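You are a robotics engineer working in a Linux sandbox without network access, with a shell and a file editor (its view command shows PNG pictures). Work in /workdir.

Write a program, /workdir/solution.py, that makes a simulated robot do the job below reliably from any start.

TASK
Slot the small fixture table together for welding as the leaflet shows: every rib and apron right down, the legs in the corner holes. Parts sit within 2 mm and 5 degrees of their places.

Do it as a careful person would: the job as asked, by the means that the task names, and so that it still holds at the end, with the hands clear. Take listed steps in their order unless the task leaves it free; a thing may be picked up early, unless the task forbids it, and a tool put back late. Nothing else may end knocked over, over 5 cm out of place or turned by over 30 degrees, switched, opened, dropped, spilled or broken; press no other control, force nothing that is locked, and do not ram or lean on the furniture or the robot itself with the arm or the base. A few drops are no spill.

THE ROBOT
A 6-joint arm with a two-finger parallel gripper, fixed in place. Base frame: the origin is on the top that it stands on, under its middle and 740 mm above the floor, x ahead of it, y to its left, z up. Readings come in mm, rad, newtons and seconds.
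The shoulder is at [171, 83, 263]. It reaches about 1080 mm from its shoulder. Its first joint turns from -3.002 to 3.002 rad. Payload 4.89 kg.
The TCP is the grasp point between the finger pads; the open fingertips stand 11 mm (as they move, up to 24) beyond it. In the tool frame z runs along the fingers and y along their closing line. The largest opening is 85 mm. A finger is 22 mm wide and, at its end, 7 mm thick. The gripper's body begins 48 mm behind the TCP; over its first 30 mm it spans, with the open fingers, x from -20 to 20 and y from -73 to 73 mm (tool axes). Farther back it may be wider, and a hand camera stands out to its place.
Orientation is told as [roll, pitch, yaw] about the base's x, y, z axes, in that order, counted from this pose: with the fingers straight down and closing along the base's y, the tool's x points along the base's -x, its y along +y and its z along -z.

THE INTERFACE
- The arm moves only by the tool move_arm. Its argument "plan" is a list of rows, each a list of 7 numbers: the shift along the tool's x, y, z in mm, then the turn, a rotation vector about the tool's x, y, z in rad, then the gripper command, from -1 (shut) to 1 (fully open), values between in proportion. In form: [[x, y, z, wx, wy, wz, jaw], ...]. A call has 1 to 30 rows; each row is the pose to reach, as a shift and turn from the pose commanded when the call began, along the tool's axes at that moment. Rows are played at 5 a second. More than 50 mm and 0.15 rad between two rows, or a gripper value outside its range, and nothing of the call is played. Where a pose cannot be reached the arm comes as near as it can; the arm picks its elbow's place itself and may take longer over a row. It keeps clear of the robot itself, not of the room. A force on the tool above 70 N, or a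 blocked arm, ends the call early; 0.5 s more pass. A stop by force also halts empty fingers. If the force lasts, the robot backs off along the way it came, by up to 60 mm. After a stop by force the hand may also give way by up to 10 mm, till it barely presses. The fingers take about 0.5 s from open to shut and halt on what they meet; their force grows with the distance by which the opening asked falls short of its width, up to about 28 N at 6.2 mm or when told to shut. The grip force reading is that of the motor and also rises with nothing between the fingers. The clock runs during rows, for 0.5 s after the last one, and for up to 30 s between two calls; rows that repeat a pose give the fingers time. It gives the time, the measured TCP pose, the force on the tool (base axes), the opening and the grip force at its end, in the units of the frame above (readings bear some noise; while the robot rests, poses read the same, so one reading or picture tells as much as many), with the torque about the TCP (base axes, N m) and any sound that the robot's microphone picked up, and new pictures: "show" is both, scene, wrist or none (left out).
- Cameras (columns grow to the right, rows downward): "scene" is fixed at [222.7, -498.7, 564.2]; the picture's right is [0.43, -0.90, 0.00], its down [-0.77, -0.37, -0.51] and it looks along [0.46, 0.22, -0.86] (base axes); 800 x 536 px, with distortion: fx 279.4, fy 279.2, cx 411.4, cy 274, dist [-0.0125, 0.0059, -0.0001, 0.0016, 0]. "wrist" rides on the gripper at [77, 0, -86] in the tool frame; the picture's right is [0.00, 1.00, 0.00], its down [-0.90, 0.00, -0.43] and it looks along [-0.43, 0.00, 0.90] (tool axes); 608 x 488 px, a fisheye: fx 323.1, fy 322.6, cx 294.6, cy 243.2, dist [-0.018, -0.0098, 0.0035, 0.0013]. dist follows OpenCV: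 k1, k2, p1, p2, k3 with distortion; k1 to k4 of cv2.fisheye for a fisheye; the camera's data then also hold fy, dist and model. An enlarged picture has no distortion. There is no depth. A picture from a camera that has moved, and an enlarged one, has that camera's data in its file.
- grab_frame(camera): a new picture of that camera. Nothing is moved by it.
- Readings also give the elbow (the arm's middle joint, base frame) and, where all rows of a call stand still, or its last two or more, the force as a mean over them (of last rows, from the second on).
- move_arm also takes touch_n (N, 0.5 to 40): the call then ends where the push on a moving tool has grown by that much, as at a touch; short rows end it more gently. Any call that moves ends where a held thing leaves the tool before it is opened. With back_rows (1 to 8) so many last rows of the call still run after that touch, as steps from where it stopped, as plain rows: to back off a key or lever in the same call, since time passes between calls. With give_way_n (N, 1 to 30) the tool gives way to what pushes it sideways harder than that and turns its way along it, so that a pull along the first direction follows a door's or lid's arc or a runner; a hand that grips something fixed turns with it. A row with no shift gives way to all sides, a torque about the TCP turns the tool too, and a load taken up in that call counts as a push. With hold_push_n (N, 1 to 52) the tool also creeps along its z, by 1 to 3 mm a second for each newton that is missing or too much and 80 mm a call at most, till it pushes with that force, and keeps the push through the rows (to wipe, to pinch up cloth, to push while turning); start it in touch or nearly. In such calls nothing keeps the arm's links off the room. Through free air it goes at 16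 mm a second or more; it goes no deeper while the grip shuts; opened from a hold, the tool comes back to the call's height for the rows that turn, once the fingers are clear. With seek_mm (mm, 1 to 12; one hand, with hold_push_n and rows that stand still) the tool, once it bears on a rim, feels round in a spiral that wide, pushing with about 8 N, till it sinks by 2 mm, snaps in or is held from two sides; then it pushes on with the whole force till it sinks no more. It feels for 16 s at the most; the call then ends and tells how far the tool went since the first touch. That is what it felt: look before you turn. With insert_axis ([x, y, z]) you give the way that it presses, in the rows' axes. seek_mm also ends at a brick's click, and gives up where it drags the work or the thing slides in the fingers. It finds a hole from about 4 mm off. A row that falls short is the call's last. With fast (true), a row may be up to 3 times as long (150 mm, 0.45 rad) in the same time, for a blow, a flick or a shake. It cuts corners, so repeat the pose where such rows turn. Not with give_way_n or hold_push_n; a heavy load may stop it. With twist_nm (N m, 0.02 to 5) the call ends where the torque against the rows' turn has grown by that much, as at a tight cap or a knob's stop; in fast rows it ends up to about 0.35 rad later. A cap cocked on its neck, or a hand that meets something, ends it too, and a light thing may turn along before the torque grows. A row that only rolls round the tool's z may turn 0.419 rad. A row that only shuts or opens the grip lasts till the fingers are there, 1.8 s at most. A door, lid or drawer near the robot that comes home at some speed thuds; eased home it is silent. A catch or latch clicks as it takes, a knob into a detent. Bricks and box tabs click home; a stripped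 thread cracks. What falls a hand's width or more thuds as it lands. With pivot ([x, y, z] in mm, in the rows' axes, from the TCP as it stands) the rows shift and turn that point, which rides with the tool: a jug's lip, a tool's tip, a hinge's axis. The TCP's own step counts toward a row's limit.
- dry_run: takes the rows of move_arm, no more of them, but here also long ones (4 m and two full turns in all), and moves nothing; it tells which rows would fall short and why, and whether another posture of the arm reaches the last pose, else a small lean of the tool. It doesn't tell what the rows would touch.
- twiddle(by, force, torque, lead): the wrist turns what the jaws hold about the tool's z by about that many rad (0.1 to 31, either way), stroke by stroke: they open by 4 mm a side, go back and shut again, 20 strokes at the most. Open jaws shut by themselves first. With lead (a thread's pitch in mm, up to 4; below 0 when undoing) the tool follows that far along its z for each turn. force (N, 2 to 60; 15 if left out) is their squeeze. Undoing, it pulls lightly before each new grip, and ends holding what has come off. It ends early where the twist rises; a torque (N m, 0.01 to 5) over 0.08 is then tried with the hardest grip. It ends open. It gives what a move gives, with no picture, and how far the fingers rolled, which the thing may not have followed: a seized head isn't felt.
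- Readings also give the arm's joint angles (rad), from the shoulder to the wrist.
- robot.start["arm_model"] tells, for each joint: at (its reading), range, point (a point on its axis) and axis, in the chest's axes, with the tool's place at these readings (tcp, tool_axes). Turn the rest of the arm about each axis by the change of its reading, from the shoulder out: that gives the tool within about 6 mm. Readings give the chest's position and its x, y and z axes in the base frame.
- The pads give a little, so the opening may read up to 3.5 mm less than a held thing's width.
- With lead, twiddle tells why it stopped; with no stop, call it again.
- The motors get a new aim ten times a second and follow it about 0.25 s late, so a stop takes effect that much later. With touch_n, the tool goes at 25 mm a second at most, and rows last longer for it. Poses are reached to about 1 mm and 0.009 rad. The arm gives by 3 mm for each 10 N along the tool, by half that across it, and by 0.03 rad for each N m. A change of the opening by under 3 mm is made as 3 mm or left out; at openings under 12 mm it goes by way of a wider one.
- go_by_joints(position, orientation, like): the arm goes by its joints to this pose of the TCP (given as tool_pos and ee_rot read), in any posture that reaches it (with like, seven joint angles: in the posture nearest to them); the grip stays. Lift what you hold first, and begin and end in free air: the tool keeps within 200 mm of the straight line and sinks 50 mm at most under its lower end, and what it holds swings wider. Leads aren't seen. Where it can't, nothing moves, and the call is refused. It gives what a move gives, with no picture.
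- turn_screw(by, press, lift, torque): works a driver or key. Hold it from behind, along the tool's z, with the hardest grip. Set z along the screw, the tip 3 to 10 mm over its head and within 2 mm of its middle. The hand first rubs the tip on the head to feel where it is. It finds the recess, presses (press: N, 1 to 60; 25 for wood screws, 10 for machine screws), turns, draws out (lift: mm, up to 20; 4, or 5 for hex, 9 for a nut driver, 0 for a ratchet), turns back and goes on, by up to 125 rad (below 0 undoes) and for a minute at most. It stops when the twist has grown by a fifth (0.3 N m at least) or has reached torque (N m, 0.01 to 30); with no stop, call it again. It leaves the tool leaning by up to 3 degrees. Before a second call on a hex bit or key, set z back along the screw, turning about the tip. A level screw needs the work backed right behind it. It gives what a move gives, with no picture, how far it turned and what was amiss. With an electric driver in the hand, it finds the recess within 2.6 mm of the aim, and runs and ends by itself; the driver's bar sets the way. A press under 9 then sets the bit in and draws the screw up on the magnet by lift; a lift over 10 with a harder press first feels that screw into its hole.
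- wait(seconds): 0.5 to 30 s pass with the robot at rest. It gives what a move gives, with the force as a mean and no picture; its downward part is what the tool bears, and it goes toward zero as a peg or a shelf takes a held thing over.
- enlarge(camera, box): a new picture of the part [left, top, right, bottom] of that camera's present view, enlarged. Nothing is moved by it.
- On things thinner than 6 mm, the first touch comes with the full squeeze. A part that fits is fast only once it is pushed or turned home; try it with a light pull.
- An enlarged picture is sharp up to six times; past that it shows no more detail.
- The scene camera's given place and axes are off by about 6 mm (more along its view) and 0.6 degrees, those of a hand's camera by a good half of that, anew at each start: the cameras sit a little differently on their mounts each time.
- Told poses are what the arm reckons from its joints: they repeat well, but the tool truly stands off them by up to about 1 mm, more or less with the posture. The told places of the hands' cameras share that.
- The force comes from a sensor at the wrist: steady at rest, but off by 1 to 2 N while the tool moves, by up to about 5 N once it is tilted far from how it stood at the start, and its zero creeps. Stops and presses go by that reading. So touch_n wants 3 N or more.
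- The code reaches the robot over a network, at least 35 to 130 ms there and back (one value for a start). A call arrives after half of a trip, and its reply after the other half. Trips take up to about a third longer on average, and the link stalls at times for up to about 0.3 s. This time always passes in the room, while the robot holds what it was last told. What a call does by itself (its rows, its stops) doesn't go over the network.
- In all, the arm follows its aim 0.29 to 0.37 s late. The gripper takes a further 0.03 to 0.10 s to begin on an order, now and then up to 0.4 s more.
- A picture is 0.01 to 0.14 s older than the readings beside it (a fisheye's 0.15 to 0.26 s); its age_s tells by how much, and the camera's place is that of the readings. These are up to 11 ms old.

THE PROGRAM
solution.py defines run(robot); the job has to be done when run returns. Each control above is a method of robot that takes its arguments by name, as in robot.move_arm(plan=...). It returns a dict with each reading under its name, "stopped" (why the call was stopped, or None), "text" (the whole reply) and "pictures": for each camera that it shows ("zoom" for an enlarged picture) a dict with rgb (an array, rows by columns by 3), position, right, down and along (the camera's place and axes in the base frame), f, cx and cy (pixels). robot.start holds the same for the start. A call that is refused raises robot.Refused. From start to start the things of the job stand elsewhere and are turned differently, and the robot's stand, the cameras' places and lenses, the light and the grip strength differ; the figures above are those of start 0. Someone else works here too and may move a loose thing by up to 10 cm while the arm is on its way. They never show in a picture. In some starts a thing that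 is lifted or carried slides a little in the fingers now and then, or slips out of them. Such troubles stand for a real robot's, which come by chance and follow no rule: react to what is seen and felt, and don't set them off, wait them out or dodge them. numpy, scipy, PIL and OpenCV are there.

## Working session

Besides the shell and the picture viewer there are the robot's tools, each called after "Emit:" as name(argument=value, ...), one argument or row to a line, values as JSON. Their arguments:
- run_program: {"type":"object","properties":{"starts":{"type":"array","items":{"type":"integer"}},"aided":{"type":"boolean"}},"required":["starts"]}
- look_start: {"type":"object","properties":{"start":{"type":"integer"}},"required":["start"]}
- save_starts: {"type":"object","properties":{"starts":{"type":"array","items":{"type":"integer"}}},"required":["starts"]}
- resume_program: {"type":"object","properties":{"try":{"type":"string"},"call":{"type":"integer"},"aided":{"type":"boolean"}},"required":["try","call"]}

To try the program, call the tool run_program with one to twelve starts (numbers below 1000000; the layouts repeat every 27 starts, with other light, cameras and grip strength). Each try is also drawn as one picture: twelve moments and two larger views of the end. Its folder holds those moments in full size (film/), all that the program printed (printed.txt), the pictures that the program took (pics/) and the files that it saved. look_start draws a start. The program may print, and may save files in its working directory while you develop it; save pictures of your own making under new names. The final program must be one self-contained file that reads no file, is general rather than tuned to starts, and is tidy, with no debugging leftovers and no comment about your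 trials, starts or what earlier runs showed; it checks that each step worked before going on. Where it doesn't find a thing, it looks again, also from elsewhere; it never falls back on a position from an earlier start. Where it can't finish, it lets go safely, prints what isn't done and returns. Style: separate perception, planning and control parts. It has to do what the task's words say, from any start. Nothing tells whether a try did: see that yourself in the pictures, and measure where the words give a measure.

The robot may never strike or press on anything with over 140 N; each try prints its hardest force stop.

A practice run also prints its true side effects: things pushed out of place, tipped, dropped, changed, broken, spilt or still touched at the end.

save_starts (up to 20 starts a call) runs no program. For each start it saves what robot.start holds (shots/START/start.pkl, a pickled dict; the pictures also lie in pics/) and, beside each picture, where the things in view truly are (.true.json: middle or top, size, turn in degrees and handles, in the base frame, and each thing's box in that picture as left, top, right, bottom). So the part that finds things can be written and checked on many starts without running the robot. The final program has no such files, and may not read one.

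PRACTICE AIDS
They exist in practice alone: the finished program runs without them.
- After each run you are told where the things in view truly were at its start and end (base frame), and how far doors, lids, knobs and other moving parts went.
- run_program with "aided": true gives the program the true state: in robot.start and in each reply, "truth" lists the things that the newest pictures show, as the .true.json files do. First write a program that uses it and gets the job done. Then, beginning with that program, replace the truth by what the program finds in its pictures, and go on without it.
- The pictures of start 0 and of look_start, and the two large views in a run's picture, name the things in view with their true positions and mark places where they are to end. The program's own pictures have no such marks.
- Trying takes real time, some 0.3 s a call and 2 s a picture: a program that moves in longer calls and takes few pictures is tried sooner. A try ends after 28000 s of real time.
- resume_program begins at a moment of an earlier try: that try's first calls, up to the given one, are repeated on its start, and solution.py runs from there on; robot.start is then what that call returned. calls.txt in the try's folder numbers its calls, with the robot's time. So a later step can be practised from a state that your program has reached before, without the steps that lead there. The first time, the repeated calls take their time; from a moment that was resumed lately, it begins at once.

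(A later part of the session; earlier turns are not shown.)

View /workdir/dev/a.png

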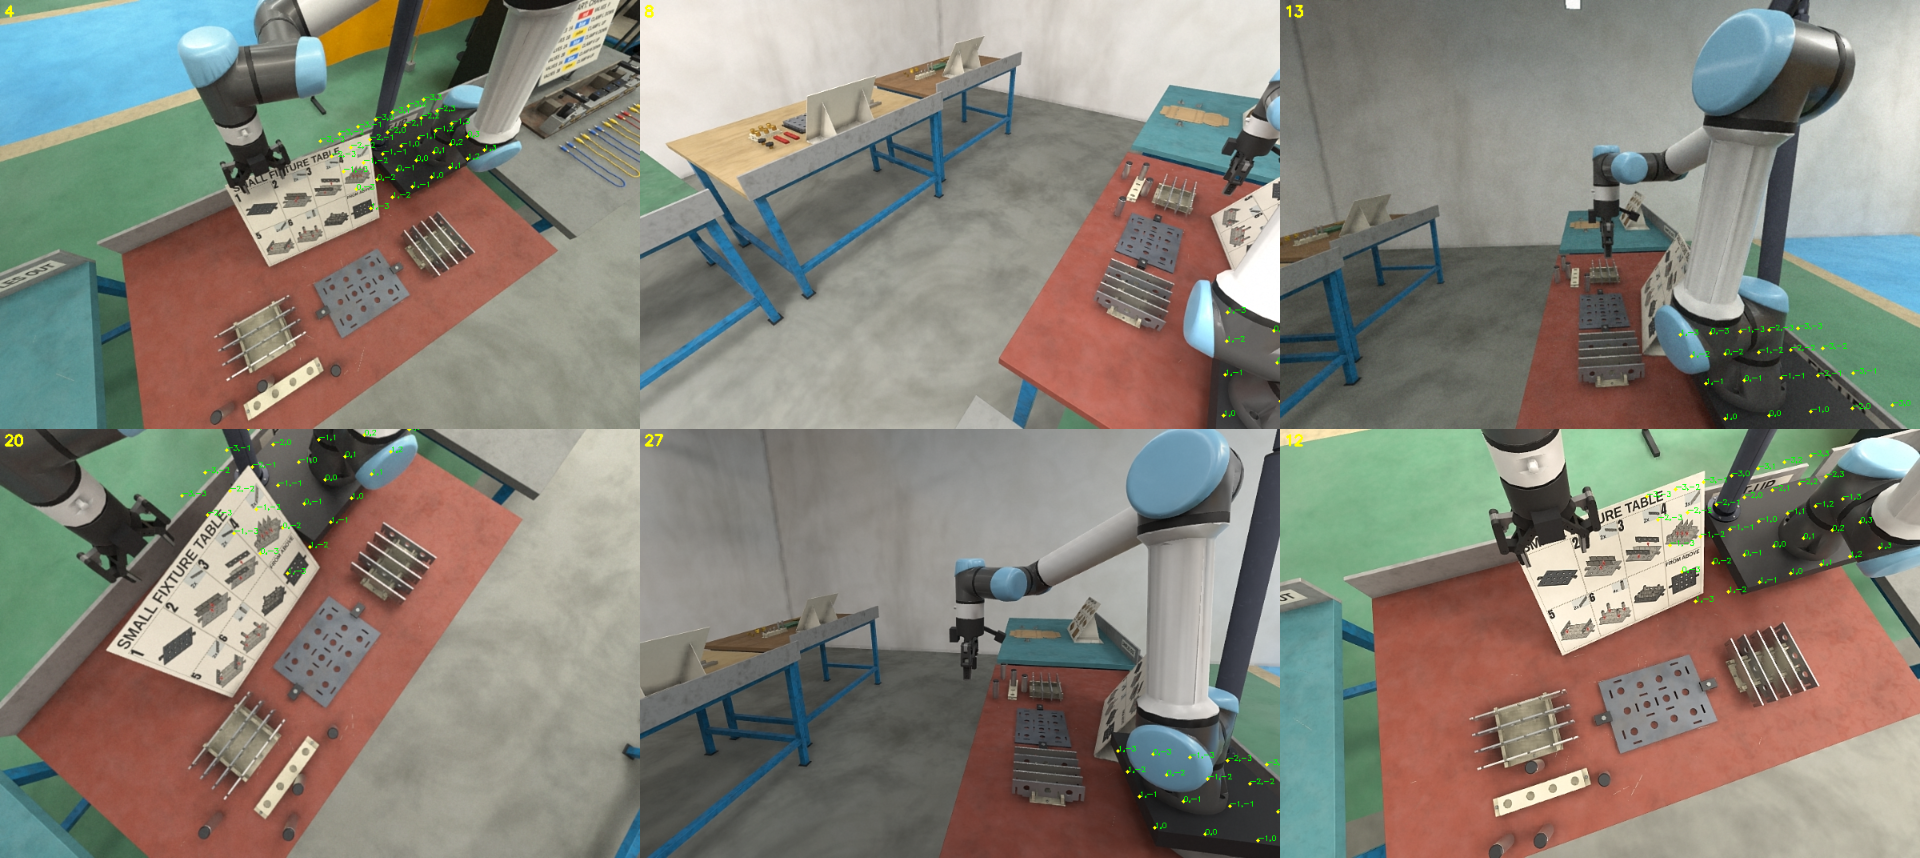

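```bash
cd /workdir; wc -l src/*.py dev/*.py; ls runs | tail -30
```

```text
   198 src/10_head.py
   162 src/20_view.py
   112 src/30_plate.py
   178 src/40_part.py
    87 src/45_stray.py
   201 src/50_leg.py
   180 src/55_bench.py
   152 src/60_reach.py
   224 src/65_grasp.py
   117 src/70_arm.py
   212 src/75_scout.py
   306 src/80_job.py
    50 dev/armlib.py
    26 dev/base.py
    85 dev/collect.py
    17 dev/drop.py
     8 dev/ed.py
    42 dev/exp1.py
   127 dev/exp2.py
    22 dev/exp3.py
    26 dev/kin.py
    32 dev/load.py
    66 dev/main.py
    10 dev/mont.py
    15 dev/rec.py
     8 dev/showk.py
     7 dev/stat.py
    15 dev/t1.py
    14 dev/t10.py
    11 dev/t11.py
    23 dev/t12.py
    16 dev/t13.py
    12 dev/t14.py
    29 dev/t15.py
     8 dev/t16.py
    12 dev/t17.py
    17 dev/t18.py
    23 dev/t19.py
    28 dev/t2.py
    11 dev/t20.py
    11 dev/t21.py
    10 dev/t22.py
     8 dev/t23.py
    11 dev/t24.py
     9 dev/t25.py
    17 dev/t26.py
    31 dev/t27.py
    12 dev/t28.py
     9 dev/t29.py
    41 dev/t3.py
    15 dev/t30.py
     9 dev/t31.py
     8 dev/t4.py
    13 dev/t5.py
    11 dev/t6.py
    16 dev/t7.py
    18 dev/t8.py
    11 dev/t9.py
  3149 total
010_start32
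010_start34
010_start36
010_start37
010_start43
010_start44
010_start46
010_start47
011_start30
012_start30
013_start28
013_start30
013_start32
013_start33
013_start36
013_start42
013_start43
013_start45
014_start27
014_start29
014_start31
014_start34
014_start35
014_start37
014_start38
014_start39
014_start40
014_start41
014_start44
014_start46
```

```bash
cd /workdir; cat src/10_head.py src/20_view.py src/30_plate.py
```

```text
"""Slots the small fixture table together: long ribs, long aprons, cross ribs, end aprons, legs.

Lengths are in mm, angles in rad, forces in N; places are in the robot's base frame.
"""
import collections
import contextlib
import functools
import itertools
from dataclasses import dataclass

import cv2
import numpy as np
from scipy import ndimage
from scipy.optimize import least_squares
from scipy.spatial.transform import Rotation

# ======================================================================================
# The kit and the hand
# ======================================================================================

# Top plate, in its own frame: u along it, v across it.
PLATE_SIZE = (243.5, 173.4)
PLATE_TOP = 6.0
HOLE_RADIUS = 8.5
HOLES = [(u, v) for u in (-75, -25, 25, 75) for v in (-50, 0, 50)]
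CORNER_HOLES = [(u, v) for u in (-75, 75) for v in (-50, 50)]
SLOT_SIZE = (20.55, 4.55)
SLOTS_ALONG = [(s * a, t * a) for a in (25, 75) for s in (-1, 1) for t in (-1, 1)]
SLOTS_ACROSS = [(u, 0) for u in (-50, 0, 50)] + [(u, v) for u in (-100, 100) for v in (-50, 50)]
CLAMP_SIZE = (44.0, 24.0, 20.0)
CLAMP_PLACES = ((-137, 0), (137, 0))

# Ribs and aprons, in their own frame: x along them, z up, the origin in the top edge's middle.
THICKNESS = 4.0
BODY_HEIGHT = 40.0
TAB_HEIGHT = 5.5
NOTCH_DEPTH = 20.0
NOTCH_MOUTH = 7.55
TOP_FACE = 3.65  # what the rounded edges leave of the thickness
RACK_PITCH = 36.0
RACKED_TOP = 49.5
RACK_BASE = 3.0
COMB_SIZE = (10.0, 22.0)
COMB_INSET = 50.0  # from a racked part's end


@dataclass(frozen=True)
class Kind:
    name: str
    length: float
    lengthwise: bool  # runs along the plate and has its notches at the top
    notches: tuple
    tabs: tuple
    holes: tuple
    places: tuple  # (u, v) of its middle on the plate


LONG_RIB = Kind("long rib", 220, True, (-100, -50, 0, 50, 100), (-25, 25), (), ((0, -25), (0, 25)))
LONG_APRON = Kind("long apron", 220, True, (-100, -50, 0, 50, 100), (-75, 75), (-75, -25, 25, 75),
                  ((0, -75), (0, 75)))
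CROSS_RIB = Kind("cross rib", 170, False, (-75, -25, 25, 75), (0,), (), ((0, 0), (-50, 0), (50, 0)))
END_APRON = Kind("end apron", 170, False, (-75, -25, 25, 75), (-50, 50), (-50, 0, 50), ((-100, 0), (100, 0)))
LEAFLET_ORDER = (LONG_RIB, LONG_APRON, CROSS_RIB, END_APRON)
RACKS = ((LONG_RIB, LONG_APRON), (CROSS_RIB, END_APRON))

# Legs, in their own frame: the origin in the middle of the black cap's top, z up through it.
LEG_COUNT = 4
LEG_LENGTH = 81.5
LEG_RADIUS = 12.5
CAP_HEIGHT = 6.0
SPIGOT_HEIGHT = 5.5

# The hand, in the tool frame.
FULL_GAP = 85.0
PAD_WIDTH = 22.0
CAMERA_PLACE = np.array([77.0, 0.0, -86.0])
CAMERA_SIGHT = np.array([-0.43, 0.0, 0.903])
CAMERA_BALLS = np.array([[82.0, 0, -102, 28], [55, 0, -115, 28], [-46, 0, -88, 24]])
WRIST_RADIUS = 60.0

UP = np.array([0.0, 0.0, 1.0])
HAND_DOWN = np.diag([-1.0, 1.0, -1.0])


def unit(v):
    v = np.asarray(v, float)
    return v / np.linalg.norm(v, axis=-1, keepdims=True)


def turn(rotvec):
    return Rotation.from_rotvec(rotvec).as_matrix()


def rotvec(matrix):
    return Rotation.from_matrix(matrix).as_rotvec()


def heading(angle):
    return np.array([np.cos(angle), np.sin(angle), 0.0])


def wrap(angle, period=2 * np.pi):
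    return (angle + period / 2) % period - period / 2


def tilt_of(direction):
    """The angle between a direction and the vertical."""
    return np.arccos(np.clip(direction[..., 2], -1, 1))


def hand_axes(yaw, lean=0.0):
    """Tool axes of a hand that points down; a positive lean raises the camera's side."""
    return turn(UP * yaw) @ turn([0.0, lean, 0.0]) @ HAND_DOWN


def axes_of(x, z):
    return np.stack([x, np.cross(z, x), z], -1)


def axes_about(z):
    """Axes with this z; their x is level."""
    return axes_of(unit(np.cross(UP, z) + [1e-9, 0, 0]), z)


def fingertip(gap):
    """How far the fingertips stand beyond the TCP at this opening."""
    return np.sqrt(57.15 ** 2 - (gap / 2 - 4.9) ** 2) - 32.5


def hand_balls(gap):
    """The gripper as balls: rows of x, y, z and radius in the tool frame."""
    face, tip = gap / 2, fingertip(gap)
    knuckle = np.array([56 + gap / 14, -64 - 23 * (gap / FULL_GAP) ** 1.5])
    heel, joint = np.array([face + 25.7, tip - 51.4]), np.array([face + 7.8, tip - 44.8])
    finger = [(x, face + y, tip, 0) for x in (-11, 11) for y in (0, 7)]
    finger += [(x, face + 3.6, tip - z, 3.6) for x in (-7.5, 0, 7.5) for z in (3.6, 10, 17, 24, 31)]
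    for start, end, width, radius, count in (((face + 7, tip - 24), joint, 7, 6.5, 3), (joint, heel, 7, 7, 3),
                                             (heel, knuckle, 7, 7, 6), (joint, (13, -77), 12.5, 7, 6)):
        finger += [(x, y, z, radius) for y, z in np.linspace(start, end, count) for x in (-width, 0, width)]
    palm = [(x, y, -61, 13) for x in (-8, 8) for y in (-26, -9, 9, 26)]
    body = [(0, 0, z, 42) for z in (-108, -135, -165, -200)]
    return np.concatenate([finger, np.multiply(finger, [1, -1, 1, 1]), palm, body])


@functools.lru_cache
def body_balls(gap):
    """The gripper with its camera."""
    return np.concatenate([hand_balls(gap), CAMERA_BALLS])


@dataclass(eq=False)
class Pose:
    """A place and axes; both may carry leading dimensions for many poses at once."""
    position: np.ndarray
    axes: np.ndarray

    def __matmul__(self, other):
        return Pose(self.position + (self.axes @ other.position[..., None])[..., 0], self.axes @ other.axes)

    def __getitem__(self, index):
        return Pose(self.position[index], self.axes[index])

    def __iter__(self):
        return map(Pose, self.position, self.axes)

    def inverse(self):
        return Pose(-self.position @ self.axes, self.axes.T)

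    def carry(self, points):
        """Points of this frame in the outer frame."""
        return self.position[..., None, :] + self.swing(points)

    def swing(self, directions):
        return np.asarray(directions, float) @ np.swapaxes(self.axes, -1, -2)

    def shifted(self, shift):
        return Pose(self.position + shift, self.axes)

    def backed(self, distance):
        """Drawn back along its own z."""
        position = self.position - np.asarray(distance, float)[..., None] * self.axes[..., 2]
        return Pose(position, np.broadcast_to(self.axes, position.shape + (3,)))

    def nudged(self, change):
        """Shifted along and turned about its own axes by rows of (x, y, z, wx, wy, wz)."""
        change = np.asarray(change, float)
        return self @ Pose(change[..., :3], turn(change[..., 3:]))


def combinations(*ranges):
    return np.stack(np.meshgrid(*ranges, indexing="ij"), -1).reshape(-1, len(ranges)).astype(float)


def span(half, step):
    """Values from -half to half."""
    return np.arange(-round(half / step), round(half / step) + 1) * step


# ======================================================================================
# Perception: pictures
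# ======================================================================================

EDGE_CONTRAST = 20.0  # grey levels of an edge that counts by half


class View:
    """A picture with its camera. `mount` is the shift and turn from the told to the true camera."""

    def __init__(self, picture, mount=None):
        self.rgb = np.asarray(picture["rgb"], np.float32)
        self.hidden = np.zeros(self.rgb.shape[:2], bool)
        self.cache = {}
        self.size = self.rgb.shape[1::-1]
        self.focal = np.array([picture["f"], picture.get("fy", picture["f"])], float)
        self.centre = np.array([picture["cx"], picture["cy"]], float)
        self.fisheye = picture.get("model") == "fisheye"
        self.dist = np.array(picture.get("dist", np.zeros(5)), float)
        self.told_position = np.array(picture["position"], float)
        left, _, right = np.linalg.svd(np.column_stack([picture[k] for k in ("right", "down", "along")]))
        self.told_axes = left @ right
        self.set_mount(np.zeros(6) if mount is None else mount)

    def set_mount(self, mount):
        self.position = self.told_position + self.told_axes @ mount[:3]
        self.axes = self.told_axes @ turn(mount[3:])

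    def project(self, points):
        local = (np.asarray(points, float) - self.position) @ self.axes
        if self.fisheye:
            off = np.maximum(np.hypot(local[..., 0], local[..., 1]), 1e-9)
            angle = np.arctan2(off, local[..., 2])
            flat = local[..., :2] * (self._bent(np.minimum(angle, 1.6)) / off)[..., None]
        else:
            flat = local[..., :2] / np.maximum(local[..., 2:], 1e-3)
        return flat * self.focal + self.centre

    def _bent(self, angle):
        return angle * np.polyval([*self.dist[3::-1], 1.0], angle ** 2)

    def rays(self, pixels):
        flat = (np.asarray(pixels, float) - self.centre) / self.focal
        if self.fisheye:
            off = np.maximum(np.linalg.norm(flat, axis=-1, keepdims=True), 1e-9)
            table = np.linspace(0, 1.6, 400)
            angle = np.interp(off, self._bent(table), table)
            local = np.concatenate([flat / off * np.sin(angle), np.cos(angle)], -1)
        else:
            local = unit(np.concatenate([flat, np.ones_like(flat[..., :1])], -1))
        return local @ self.axes.T

    def on_level(self, pixels, z):
        """Where the rays through these pixels meet the level z."""
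        rays = self.rays(pixels)
        return self.position + rays * ((z - self.position[2]) / np.minimum(rays[..., 2:], -1e-3))

    def hide(self, centres, radii):
        """Marks what these balls cover, and a fisheye's dark rim, as hidden."""
        mask = np.zeros(self.hidden.shape, np.uint8)
        sight = centres - self.position
        rims = self.project(centres + unit(np.cross(sight, self.axes[:, 0])) * radii[:, None])
        for pixel, rim, ahead in zip(self.project(centres), rims, unit(sight) @ self.axes[:, 2]):
            if ahead > 0.4:
                cv2.circle(mask, tuple(int(c) for c in pixel), int(np.linalg.norm(rim - pixel)) + 1, 1, -1)
        if self.fisheye:
            rows, columns = np.indices(mask.shape)
            mask[np.hypot(columns - self.centre[0], rows - self.centre[1]) > 1.03 * self.focal[0]] = 1
        self.hidden |= mask > 0

    def clear(self, pixels, margin=2.0):
        """Whether these pixels lie within the picture and beside the hand."""
        kept = np.clip(pixels, margin, np.array(self.size) - 1 - margin)
        column, row = np.moveaxis((kept + 0.5).astype(int), -1, 0)
        return (kept == pixels).all(-1) & ~self.hidden[row, column]

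    def gradient_products(self, blur):
        """Products of the blurred picture's slopes, scaled to the squared height of a step."""
        if blur not in self.cache:
            soft = cv2.GaussianBlur(self.rgb, (0, 0), blur)
            dx, dy = (cv2.Sobel(soft, cv2.CV_32F, *order) * (np.hypot(blur, 0.9) * 2.5 / 8)
                      for order in ((1, 0), (0, 1)))
            self.cache[blur] = np.dstack([(a * b).mean(-1) for a, b in ((dx, dx), (dx, dy), (dy, dy))]
                                             ).astype(np.float32)
        return self.cache[blur]


def sample(image, pixels):
    """Bilinear values of an image at these pixels."""
    rows = np.clip(pixels, -1e4, 1e4).astype(np.float32).reshape(-1, *pixels.shape[-2:])
    values = cv2.remap(image, rows, None, cv2.INTER_LINEAR, borderMode=cv2.BORDER_REPLICATE)
    return values.reshape(pixels.shape[:-1] + image.shape[2:])


def image_normals(view, points, tangents):
    """The pixels of points on edges, and the unit normals of these edges in the picture."""
    pixels = view.project(points)
    along = unit(view.project(points + 0.05 * tangents) - pixels + 1e-9)
    return pixels, along[..., ::-1] * [-1, 1]


def find_edges(view, image, points, tangents, reach):
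    """Seeks a step in `image` within `reach` pixels across each edge point.

    Returns the pixels found, the normals there and the height of each step (0 where there is
    none). In a one-channel image the side to the tangent's left has to be the brighter one.
    """
    pixels, normals = image_normals(view, points, tangents)
    steps = np.arange(-reach - 1.5, reach + 1.51, 0.25)
    line = pixels[:, None] + steps[None, :, None] * normals[:, None]
    sideways = normals[:, None, ::-1] * [1, -1]
    profile = sum(sample(image, line + s * sideways) for s in (-1, 0, 1)) / 3
    slope = -ndimage.gaussian_filter1d(profile, 3.0, axis=1, order=1, mode="nearest") * 10
    if slope.ndim == 3:
        slope = np.sqrt((slope ** 2).mean(2))
    is_peak = (slope[:, 6:-6] >= slope[:, 5:-7]) & (slope[:, 6:-6] >= slope[:, 7:-5])
    nearness = 1 / (1 + (steps[6:-6] / reach) ** 2)
    best = 6 + np.argmax(slope[:, 6:-6] * is_peak * nearness, axis=1)
    before, peak, after = (slope[np.arange(len(best)), best + k] for k in (-1, 0, 1))
    found = (peak >= before) & (peak >= after) & view.clear(pixels, reach + 3)
    offset = steps[best] + 0.125 * (after - before) / np.maximum(2 * peak - before - after, 1e-6) * found
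    return pixels + offset[:, None] * normals, normals, np.maximum(peak, 0) * found


def edge_support(view, points, tangents, blur):
    """How well the picture bears out each edge point (0 to 1), and whether it can show it at all."""
    pixels, normals = image_normals(view, points, tangents)
    xx, xy, yy = np.moveaxis(sample(view.gradient_products(blur), pixels), -1, 0)
    nx, ny = normals[..., 0], normals[..., 1]
    across = xx * nx * nx + 2 * xy * nx * ny + yy * ny * ny
    excess = np.sqrt(np.maximum(across - 4 * (xx + yy - across), 0))
    seen = view.clear(pixels)
    return excess / (excess + EDGE_CONTRAST) * seen, seen


def level_grid(middle, half, scale, z, angle=0.0):
    """Points of a level grid with `scale` points a mm; its columns run along `angle`."""
    along, across = (np.arange(-h * scale, h * scale + 0.5) / scale for h in half)
    origin = np.array([middle[0], middle[1], z], float)
    return origin + along[None, :, None] * heading(angle) + across[:, None, None] * heading(angle + np.pi / 2)


def redness(rgb):
    """High on the bench top, near zero on grey things."""
    return (rgb[..., 0] - (rgb[..., 1] + rgb[..., 2]) / 2) / (rgb.sum(-1) + 30)


def best_apart(places, scores, distance, count):
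    """Indices of the best places that lie at least `distance` from each other."""
    chosen, scores = [], np.array(scores, float)
    while len(chosen) < count and scores.size and scores.max() > 0:
        chosen.append(int(np.argmax(scores)))
        scores[np.linalg.norm(places - places[chosen[-1]], axis=-1) < distance] = 0
    return chosen


def edge_misfit(view, points, edges):
    """Distance in pixels from projected points to the edges that were found for them."""
    pixels, normals, weight = edges
    return ((view.project(points) - pixels) * normals).sum(1) * weight


# ======================================================================================
# Perception: the top plate, which also serves to calibrate the hand camera
# ======================================================================================

@dataclass
class Plate:
    centre: np.ndarray
    yaw: float

    def at(self, u, v, height=0.0):
        return self.centre + u * heading(self.yaw) + v * heading(self.yaw + np.pi / 2) + height * UP


def plate_outline():
    """Points on the plate's rim and slots, the ways off the steel, and which points are slots."""
    points, normals, is_slot = [], [], []
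    for slots, (along, across) in ((SLOTS_ALONG, np.eye(3)[:2]), (SLOTS_ACROSS, np.eye(3)[1::-1])):
        for u, v in slots:
            for side in (-1, 1):
                for t in (-7, -2.5, 2.5, 7):
                    points.append([u, v, 0] + t * along + side * SLOT_SIZE[1] / 2 * across)
                    normals.append(-side * across)
                points.append([u, v, 0] + side * SLOT_SIZE[0] / 2 * along)
                normals.append(-side * along)
    is_slot = [True] * len(points)
    for side in (-1, 1):
        for t in np.linspace(-110, 110, 12):
            points += [[t, side * PLATE_SIZE[1] / 2, 0]]
            normals += [[0, side, 0]]
        for t in (-78, -60, -42, -24, 24, 42, 60, 78):
            points += [[side * PLATE_SIZE[0] / 2, t, 0]]
            normals += [[side, 0, 0]]
    is_slot += [False] * (len(points) - len(is_slot))
    return np.array(points, float), np.array(normals, float), np.array(is_slot)


def match_plate(view, middle, radius, angles, scale=0.5):
    """The best match of the holed plate within `radius` of `middle`: its score and its place."""
    half = (PLATE_SIZE[0] / 2 + 10, PLATE_SIZE[1] / 2 + 10)
    u, v, _ = np.moveaxis(level_grid((0, 0), half, scale, 0), -1, 0)
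    steel = (np.abs(u) < PLATE_SIZE[0] / 2) & (np.abs(v) < PLATE_SIZE[1] / 2)
    for hole in HOLES:
        steel &= np.hypot(u - hole[0], v - hole[1]) > HOLE_RADIUS
    pattern = cv2.GaussianBlur((~steel).astype(np.float32), (0, 0), 0.8)
    red = redness(view.rgb)
    best = (-1.0, None)
    for angle in angles:
        grid = level_grid(middle, (half[0] + radius, half[1] + radius), scale, PLATE_TOP, angle)
        scores = cv2.matchTemplate(sample(red, view.project(grid)), pattern, cv2.TM_CCOEFF_NORMED)
        row, column = np.unravel_index(np.argmax(scores), scores.shape)
        if scores[row, column] > best[0]:
            centre = grid[row + pattern.shape[0] // 2, column + pattern.shape[1] // 2]
            best = (float(scores[row, column]), Plate(centre, angle))
    return best


def find_plate(view):
    """The plate in a picture of the bench, or None."""
    below = view.on_level(view.centre, PLATE_TOP)
    _, plate = match_plate(view, below, 400, np.radians(np.arange(0, 180, 6)), 0.25)
    score, plate = match_plate(view, plate.centre, 16, plate.yaw + np.radians(np.arange(-6, 6.1, 1)))
    return plate if score > 0.6 else None


def plate_edges(view, centre, axes, reach):
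    points, normals, _ = plate_outline()
    blue = np.ascontiguousarray(view.rgb[..., 2])
    pixels, across, height = find_edges(view, blue, centre + points @ axes.T, np.cross(UP, normals) @ axes.T, reach)
    return pixels, across, (height > 0.35 * np.percentile(height, 75)) * 1.0


def calibrate(views, plate):
    """Fits the camera's mount and the plate's place to several pictures of the plate.

    Returns the mount, the plate and the share of the plate's edges that fit within half a pixel.
    """
    points = plate_outline()[0]
    edges = []
    for view in views:
        _, near = match_plate(view, plate.centre, 24, plate.yaw + np.radians(np.arange(-2, 2.1, 0.5)), 1.0)
        edges.append(plate_edges(view, near.centre, turn(UP * near.yaw), 6))

    def plate_pose(x):
        return np.array([x[6], x[7], PLATE_TOP]), turn([x[9], x[10], 0]) @ turn(UP * x[8])

    def misfit(x):
        centre, axes = plate_pose(x)
        for view in views:
            view.set_mount(x[:6])
        fits = [edge_misfit(view, centre + points @ axes.T, found) for view, found in zip(views, edges)]
        return np.concatenate(fits + [x[:3] / 20, x[3:6] / 0.04, x[9:] / 0.01])

    x = np.r_[np.zeros(6), plate.centre[:2], plate.yaw, 0, 0]
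    for tolerance in (2.0, 0.5, 0.3):
        x = least_squares(misfit, x, loss="cauchy", f_scale=tolerance, x_scale="jac").x
        misfit(x)
        edges = [plate_edges(view, *plate_pose(x), 2.5) for view in views]
    found = np.concatenate([weight for _, _, weight in edges]) > 0
    share = np.mean(found & (np.abs(misfit(x)[:len(found)]) < 0.5))
    return x[:6], Plate(plate_pose(x)[0], x[8]), share


def plate_as_seen(view, plate):
    """The plate, shifted by the fraction of a millimetre that makes it fit this picture best."""
    axes = turn(UP * plate.yaw)
    points = plate.centre + plate_outline()[0] @ axes.T
    edges = plate_edges(view, plate.centre, axes, 3.5)
    shift = least_squares(lambda x: np.r_[edge_misfit(view, points + [*x, 0], edges), x * 2], np.zeros(2),
                          loss="cauchy", f_scale=0.7).x
    return Plate(plate.centre + [*np.clip(shift, -0.6, 0.6), 0], plate.yaw)
```

```bash
cd /workdir; cat src/55_bench.py src/60_reach.py
```

```text
# ======================================================================================
# Perception: what is where on the bench
# ======================================================================================

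SEATED_WITHIN = 2.0


@dataclass(eq=False)
class Solid:
    """A box, or a cylinder about its z, with these half sizes."""
    pose: Pose
    half: tuple
    round: bool = False

    def distance(self, points):
        local = np.abs((points - self.pose.position) @ self.pose.axes)
        if self.round:
            local = np.stack([np.hypot(local[..., 0], local[..., 1]), 0 * local[..., 0], local[..., 2]], -1)
        outside = local - self.half
        return np.linalg.norm(np.maximum(outside, 0), axis=-1) + np.minimum(outside.max(-1), 0)


def block(middle, angle, length, width, height):
    """A box that stands on the bench."""
    return Solid(Pose(np.array([*middle[:2], height / 2]), turn(UP * angle)), (length / 2, width / 2, height / 2))


def leg_solid(leg):
    return Solid(leg.backed(LEG_LENGTH / 2), (LEG_RADIUS, LEG_RADIUS, LEG_LENGTH / 2), True)


def part_solid(part):
    return Solid(part.pose.backed(BODY_HEIGHT / 2), (part.kind.length / 2, THICKNESS / 2, BODY_HEIGHT / 2))


def rack_solids(parts):
    """The base and the two combs of the rack that these parts stand in."""
    middle = np.mean([part.pose.position for part in parts], 0)
    along, angle = parts[0].pose.axes[:, 0], np.arctan2(*parts[0].pose.axes[1::-1, 0])
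    comb, width = parts[0].kind.length / 2 - COMB_INSET, len(parts) * RACK_PITCH - 8
    return [block(middle, angle, 2 * comb + COMB_SIZE[0], width, RACK_BASE),
            *(block(middle + side * comb * along, angle, COMB_SIZE[0], width, COMB_SIZE[1]) for side in (-1, 1))]


class Ground:
    """The bench top as a map, with heights for whatever unknown things cover it.

    Small things count as low; large ones, like the leaning leaflet, rise from their rim inward.
    """
    CELL = 2.0
    HALF = np.array([520.0, 760.0])
    LOW, SLOPE, TALL = 12.0, 1.4, 270.0

    def __init__(self, plate):
        self.frame = Pose(plate.centre * [1, 1, 0], turn(UP * (plate.yaw - np.pi / 2)))
        self.points = level_grid(plate.centre, self.HALF, 1 / self.CELL, 0, plate.yaw - np.pi / 2)
        self.red = np.zeros(self.points.shape[:2], bool)
        self.off_bench = self.off_unknown = self.into_large = np.full(self.red.shape, -1e3)

    def add(self, views, things):
        """Takes in what these pictures show of the bare bench; `things` are the solids known to be on it."""
        for view in views:
            pixels = view.project(self.points)
            steep = np.linalg.norm(self.points - view.position, axis=-1) < 2.6 * view.position[2]
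            self.red |= steep & view.clear(pixels) & (sample(redness(view.rgb), pixels) > 0.1)
        patches = ndimage.label(ndimage.binary_opening(self.red))[0]
        bare = patches == np.argmax(np.bincount(patches[patches > 0], minlength=2))
        cells = np.argwhere(bare)[:, ::-1].astype(np.int32)
        hull = cv2.convexHull(np.concatenate([cells, cells * np.int32([0, 1])]))
        bench = cv2.fillConvexPoly(np.zeros(bare.shape, np.uint8), hull, 1) > 0
        unknown = bench & ~bare
        for solid in things:
            unknown[unknown] = solid.distance(self.points[unknown] + 8 * UP) > 7
        unknown = ndimage.binary_opening(unknown, np.ones((7, 7)))
        large = ndimage.binary_propagation(self._signed(unknown) < -40, mask=unknown)
        self.off_bench, self.off_unknown, self.into_large = self._signed(bench), self._signed(unknown), -self._signed(large)

    def _signed(self, mask):
        """The distance to a region of the map, below zero within it."""
        if not mask.any():
            return np.full(mask.shape, 1e3)
        return (ndimage.distance_transform_edt(~mask) - ndimage.distance_transform_edt(mask)) * self.CELL

    def _cells(self, points):
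        local = ((points - self.frame.position) @ self.frame.axes)[..., :2]
        cells = np.rint((np.clip(local, -self.HALF, self.HALF) + self.HALF) / self.CELL).astype(int)
        return cells[..., 1], cells[..., 0]

    def holds(self, points):
        """Whether loose things can lie at these points."""
        cells = self._cells(points)
        return (self.off_bench[cells] < 25) & (self.into_large[cells] < 40)

    def distance(self, points):
        cells, z = self._cells(points), points[..., 2]

        def over(off, height):
            return np.where(off > 0, np.hypot(off, np.maximum(z - height, 0)), z - height)

        tall = (z - np.minimum(self.SLOPE * self.into_large[cells], self.TALL)) / np.hypot(1, self.SLOPE)
        return np.min([over(self.off_bench[cells], 0), over(self.off_unknown[cells], self.LOW), tall], 0)

    def open_places(self, room):
        """Places with this much bare bench all round, and far from large things."""
        free = (self.off_bench < -room) & (self.off_unknown > room) & (self.into_large < -3 * room)
        return self.points[::8, ::8][free[::8, ::8]]

    def front_edge(self):
        """Places along the edge that faces away from the robot, and the way outward."""
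        rows = np.nonzero((self.off_bench < 0).any(1))[0][::12]
        return self.points[rows, (self.off_bench[rows] < 0).sum(1) - 1], self.frame.axes[:, 0]


def fit_bench_edge(view, place, outward):
    """The point of the bench's edge nearest to `place` and the true way outward; or None."""
    along, steps = np.cross(UP, outward), span(110, 4)
    points = place + np.outer(steps, along)
    pixels, _, height = find_edges(view, redness(view.rgb) * 400, points, -along, 16)
    found = height > 0.5 * np.percentile(height, 70)
    if np.sum(found & (height > 20)) < 12:
        return None
    offsets = (view.on_level(pixels[found], 0) - place) @ outward
    slope, offset = least_squares(lambda x: np.polyval(x, steps[found]) - offsets, [0, np.median(offsets)],
                                  loss="cauchy", f_scale=0.4).x
    return place + offset * outward, unit(outward - slope * along)


class Bench:
    """All that is known to be on the bench."""

    def __init__(self, plate):
        self.plate = plate
        self.ground = Ground(plate)
        self.fixtures = [block(plate.centre, plate.yaw, *PLATE_SIZE, PLATE_TOP),
                         *(block(plate.at(*place), plate.yaw, *CLAMP_SIZE) for place in CLAMP_PLACES)]
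        self.parts, self.legs = [], []  # the loose ones
        self.seated, self.set_legs = {}, {}  # by their place on the plate

    def seat(self, kind, place):
        """The pose of a part that is right down in its place."""
        return Pose(self.plate.at(*place, BODY_HEIGHT), turn(UP * (self.plate.yaw + np.pi / 2 * (not kind.lengthwise))))

    def socket(self, hole):
        """The pose of a leg that stands in this hole."""
        return Pose(self.plate.at(*hole, LEG_LENGTH - SPIGOT_HEIGHT), np.eye(3))

    def take_in(self, part):
        """Records a part that has been found, as seated if it is so."""
        for place in part.kind.places:
            seat = self.seat(part.kind, place)
            off = np.abs(seat.inverse().carry(part.pose.carry(part_corners(part.kind)))) - np.abs(part_corners(part.kind))
            if np.abs(off).max() < SEATED_WITHIN:
                self.seated[place] = Part(part.kind, seat)
                return
        self.parts.append(part)

    def over_plate(self, point):
        return self.fixtures[0].distance(point * [1, 1, 0]) < 5

    def all_parts(self):
        return [*self.parts, *self.seated.values()]

    def all_legs(self):
        return [*self.legs, *self.set_legs.values()]

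    def missing_parts(self, kind):
        return len(kind.places) - sum(part.kind is kind for part in self.all_parts())

    def missing_legs(self):
        return LEG_COUNT - len(self.all_legs())

    def things(self, but=()):
        """The solids of everything except the ground and these parts or legs."""
        return [*self.fixtures, *(part_solid(part) for part in self.all_parts() if part not in but),
                *(leg_solid(leg) for leg in self.all_legs() if leg not in but)]

    def solids(self, but=()):
        return [*self.things(but), self.ground]


# ======================================================================================
# Planning: what the arm reaches and what the hand keeps clear of
# ======================================================================================

TRAVEL_MARGIN = 16.0
BODY_RADIUS = 278.0  # the wrist keeps this far from the first joint's axis


class Reach:
    """Closed-form kinematics of the arm, in the posture with the elbow up."""

    def __init__(self, start):
        model, chest = start["arm_model"], np.array(start["chest position"], float)
        points, axes = np.array(model["point"]) + chest, np.array(model["axis"])
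        in_plane = points - np.outer(points @ axes[1], axes[1])
        self.shoulder = np.array([*points[0, :2], points[1, 2]])
        self.stretch = np.linalg.norm(in_plane[3] - in_plane[1]) + np.linalg.norm(in_plane[4] - in_plane[3])
        self.side_offset = (points[5] - self.shoulder) @ axes[1]
        self.wrist_length = abs((points[6] - points[5]) @ axes[5])
        self.hand_length = (np.array(model["tcp"]) + chest - points[5]) @ axes[6]

    def wrist(self, position, pointing):
        """The wrist's last joint centre, the axis that leads to it, and the arm's sideways axis."""
        centre = position - self.hand_length * pointing
        x, y, _ = np.moveaxis(centre - self.shoulder, -1, 0)
        bearing = np.arctan2(y, x) - np.arcsin(self.side_offset / np.maximum(np.hypot(x, y), self.side_offset))
        side = np.stack([-np.sin(bearing), np.cos(bearing), 0 * bearing], -1)
        return centre, unit(np.cross(pointing, side)), side

    def bearing(self, place):
        return np.arctan2(*(place - self.shoulder)[1::-1])

    def roll(self, pose):
        """The angle of the last joint."""
        link = self.wrist(pose.position, pose.axes[..., 2])[1]
        return np.arctan2((pose.axes[..., 1] * link).sum(-1), -(pose.axes[..., 0] * link).sum(-1))

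    def rolled(self, position, pointing, roll):
        link = self.wrist(position, pointing)[1]
        x = -np.cos(roll)[..., None] * link - np.sin(roll)[..., None] * np.cross(pointing, link)
        return Pose(position, axes_of(x, pointing))

    def allows(self, pose, spare=6.0):
        centre, link, side = self.wrist(pose.position, pose.axes[..., 2])
        stretch = np.linalg.norm(centre - self.wrist_length * link - self.side_offset * side - self.shoulder, axis=-1)
        sideways = np.abs((pose.axes[..., 2] * side).sum(-1))
        radius = np.linalg.norm((centre - self.shoulder)[..., :2], axis=-1)
        return ((stretch < self.stretch - spare) & (stretch > 170 + spare) & (radius > BODY_RADIUS + spare)
                & (sideways < 0.93 - spare / 200) & (np.abs(self.roll(pose)) < 3.0 - spare / 60))

    def wrist_balls(self, pose):
        """Centres of balls of WRIST_RADIUS that cover the wrist."""
        centre, link, side = self.wrist(pose.position, pose.axes[..., 2])
        second = centre - self.wrist_length * link
        return np.stack([centre, second, second - self.side_offset / 2 * side, second - self.side_offset * side], -2)

    def line(self, start, goal, shares):
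        """Poses on the straight way between two poses that keeps the last joint within its range."""
        def blend(a, b):
            return a + np.multiply.outer(shares, b - a)

        return self.rolled(blend(start.position, goal.position), unit(blend(start.axes[:, 2], goal.axes[:, 2])),
                           blend(self.roll(start), self.roll(goal)))


def leg_balls(leg):
    depths = np.linspace(LEG_RADIUS, LEG_LENGTH - LEG_RADIUS, 6)
    return np.column_stack([leg.carry(np.outer(depths, -UP)), np.full(6, LEG_RADIUS + 2)])


def part_balls(kind, pose):
    points = combinations(np.linspace(-0.5, 0.5, 23) * kind.length, [0], [-2, -BODY_HEIGHT / 2, -BODY_HEIGHT - 3])
    return np.column_stack([pose.carry(points), np.full(len(points), 2.0)])


def clearance(hands, balls, solids, reach=None):
    """The least distance from these balls of the tool frame (and the wrist) to the solids, for each pose."""
    centres, radii = hands.carry(balls[:, :3]), balls[:, 3]
    if reach is not None:
        centres = np.concatenate([centres, reach.wrist_balls(hands)], -2)
        radii = np.concatenate([radii, np.full(4, WRIST_RADIUS)])
    tracks = centres.reshape(-1, len(radii), 3)
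    low, high = tracks.min(0), tracks.max(0)
    spread = np.linalg.norm(high - low, axis=-1) / 2 + radii
    least = np.full(centres.shape[:-2], 50.0)
    for solid in solids:
        close = solid.distance((low + high) / 2) - spread < 50
        if close.any():
            least = np.minimum(least, (solid.distance(centres[..., close, :]) - radii[close]).min(-1))
    return least


def raised(reach, pose, height):
    """This pose lifted to at least `height`, and leant outward as far as the arm then needs."""
    position = pose.position + max(height - pose.position[2], 0) * UP
    easy = 0.6 * heading(reach.bearing(position)) - 0.8 * UP
    for share in np.linspace(0, 1, 11):
        lifted = reach.rolled(position, unit((1 - share) * pose.axes[:, 2] + share * easy), reach.roll(pose))
        if reach.allows(lifted, 2):
            break
    return lifted


def plan_travel(reach, start, goal, balls, solids):
    """The corners of the lowest way from start to goal that passes clear over everything."""
    shares = np.linspace(0, 1, 30)
    best, most = None, -np.inf
    for height in np.arange(min(start.position[2], goal.position[2]), 400, 10.0):
        first, second = raised(reach, start, height), raised(reach, goal, height)
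        middle = reach.line(first, second, np.array(0.5))
        for corners in ([first, second], [first, raised(reach, middle, height), second]):
            ways = [reach.line(a, b, shares) for a, b in zip(corners, corners[1:])]
            allowed = np.concatenate([reach.allows(way, 1) for way in ways])
            if allowed[np.argmax(allowed):].all():
                room = min(clearance(way, balls, solids, reach).min() for way in ways)
                if room > TRAVEL_MARGIN:
                    return [*corners, goal]
                if room > most + 1:
                    best, most = [*corners, goal], room
                break
    return best


def viewpoints(reach, solids, target, distance, yaws, leans):
    """The reachable and clear hand poses, by these leans and then yaws, that have `target` mid-picture."""
    axes = np.array([hand_axes(yaw, lean) for lean in leans for yaw in yaws])
    hands = Pose(target - axes @ (CAMERA_PLACE + distance * CAMERA_SIGHT), axes)
    return hands[reach.allows(hands) & (clearance(hands, body_balls(FULL_GAP), solids, reach) > TRAVEL_MARGIN + 2)]


def in_sight(hand, points):
    """Which of these points the camera sees past the fingers."""
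    rays = unit(hand.inverse().carry(points) - CAMERA_PLACE)
    return (rays[:, 0] > -0.55 * rays[:, 2]) & (rays @ CAMERA_SIGHT > 0.76)


def spread_viewpoints(reach, solids, target, distance, count, start):
    """Hand poses that look down on `target` from well-spread sides, in a handy order."""
    hands = viewpoints(reach, solids, target, distance, np.radians(np.arange(0, 360, 15)),
                       (0.1, -0.05, -0.2, -0.35, -0.5, 0.75, 0.9))
    if not len(hands.position):
        return []
    sights, rolls = hands.swing([CAMERA_SIGHT])[:, 0], reach.roll(hands)
    cost = np.abs(tilt_of(-sights) - 0.42) + 0.3 * tilt_of(-hands.axes[..., 2]) + 0.06 * np.abs(rolls - reach.roll(start))
    chosen = []
    for _ in range(count):
        apart = np.linalg.norm(sights[:, None] - sights[chosen], axis=-1).min(1, initial=0.62)
        chosen.append(int(np.argmin(cost - 2 * apart)))
    chosen.sort(key=lambda i: rolls[i], reverse=reach.roll(start) > rolls[chosen].mean())
    return [hands[i] for i in chosen]
```

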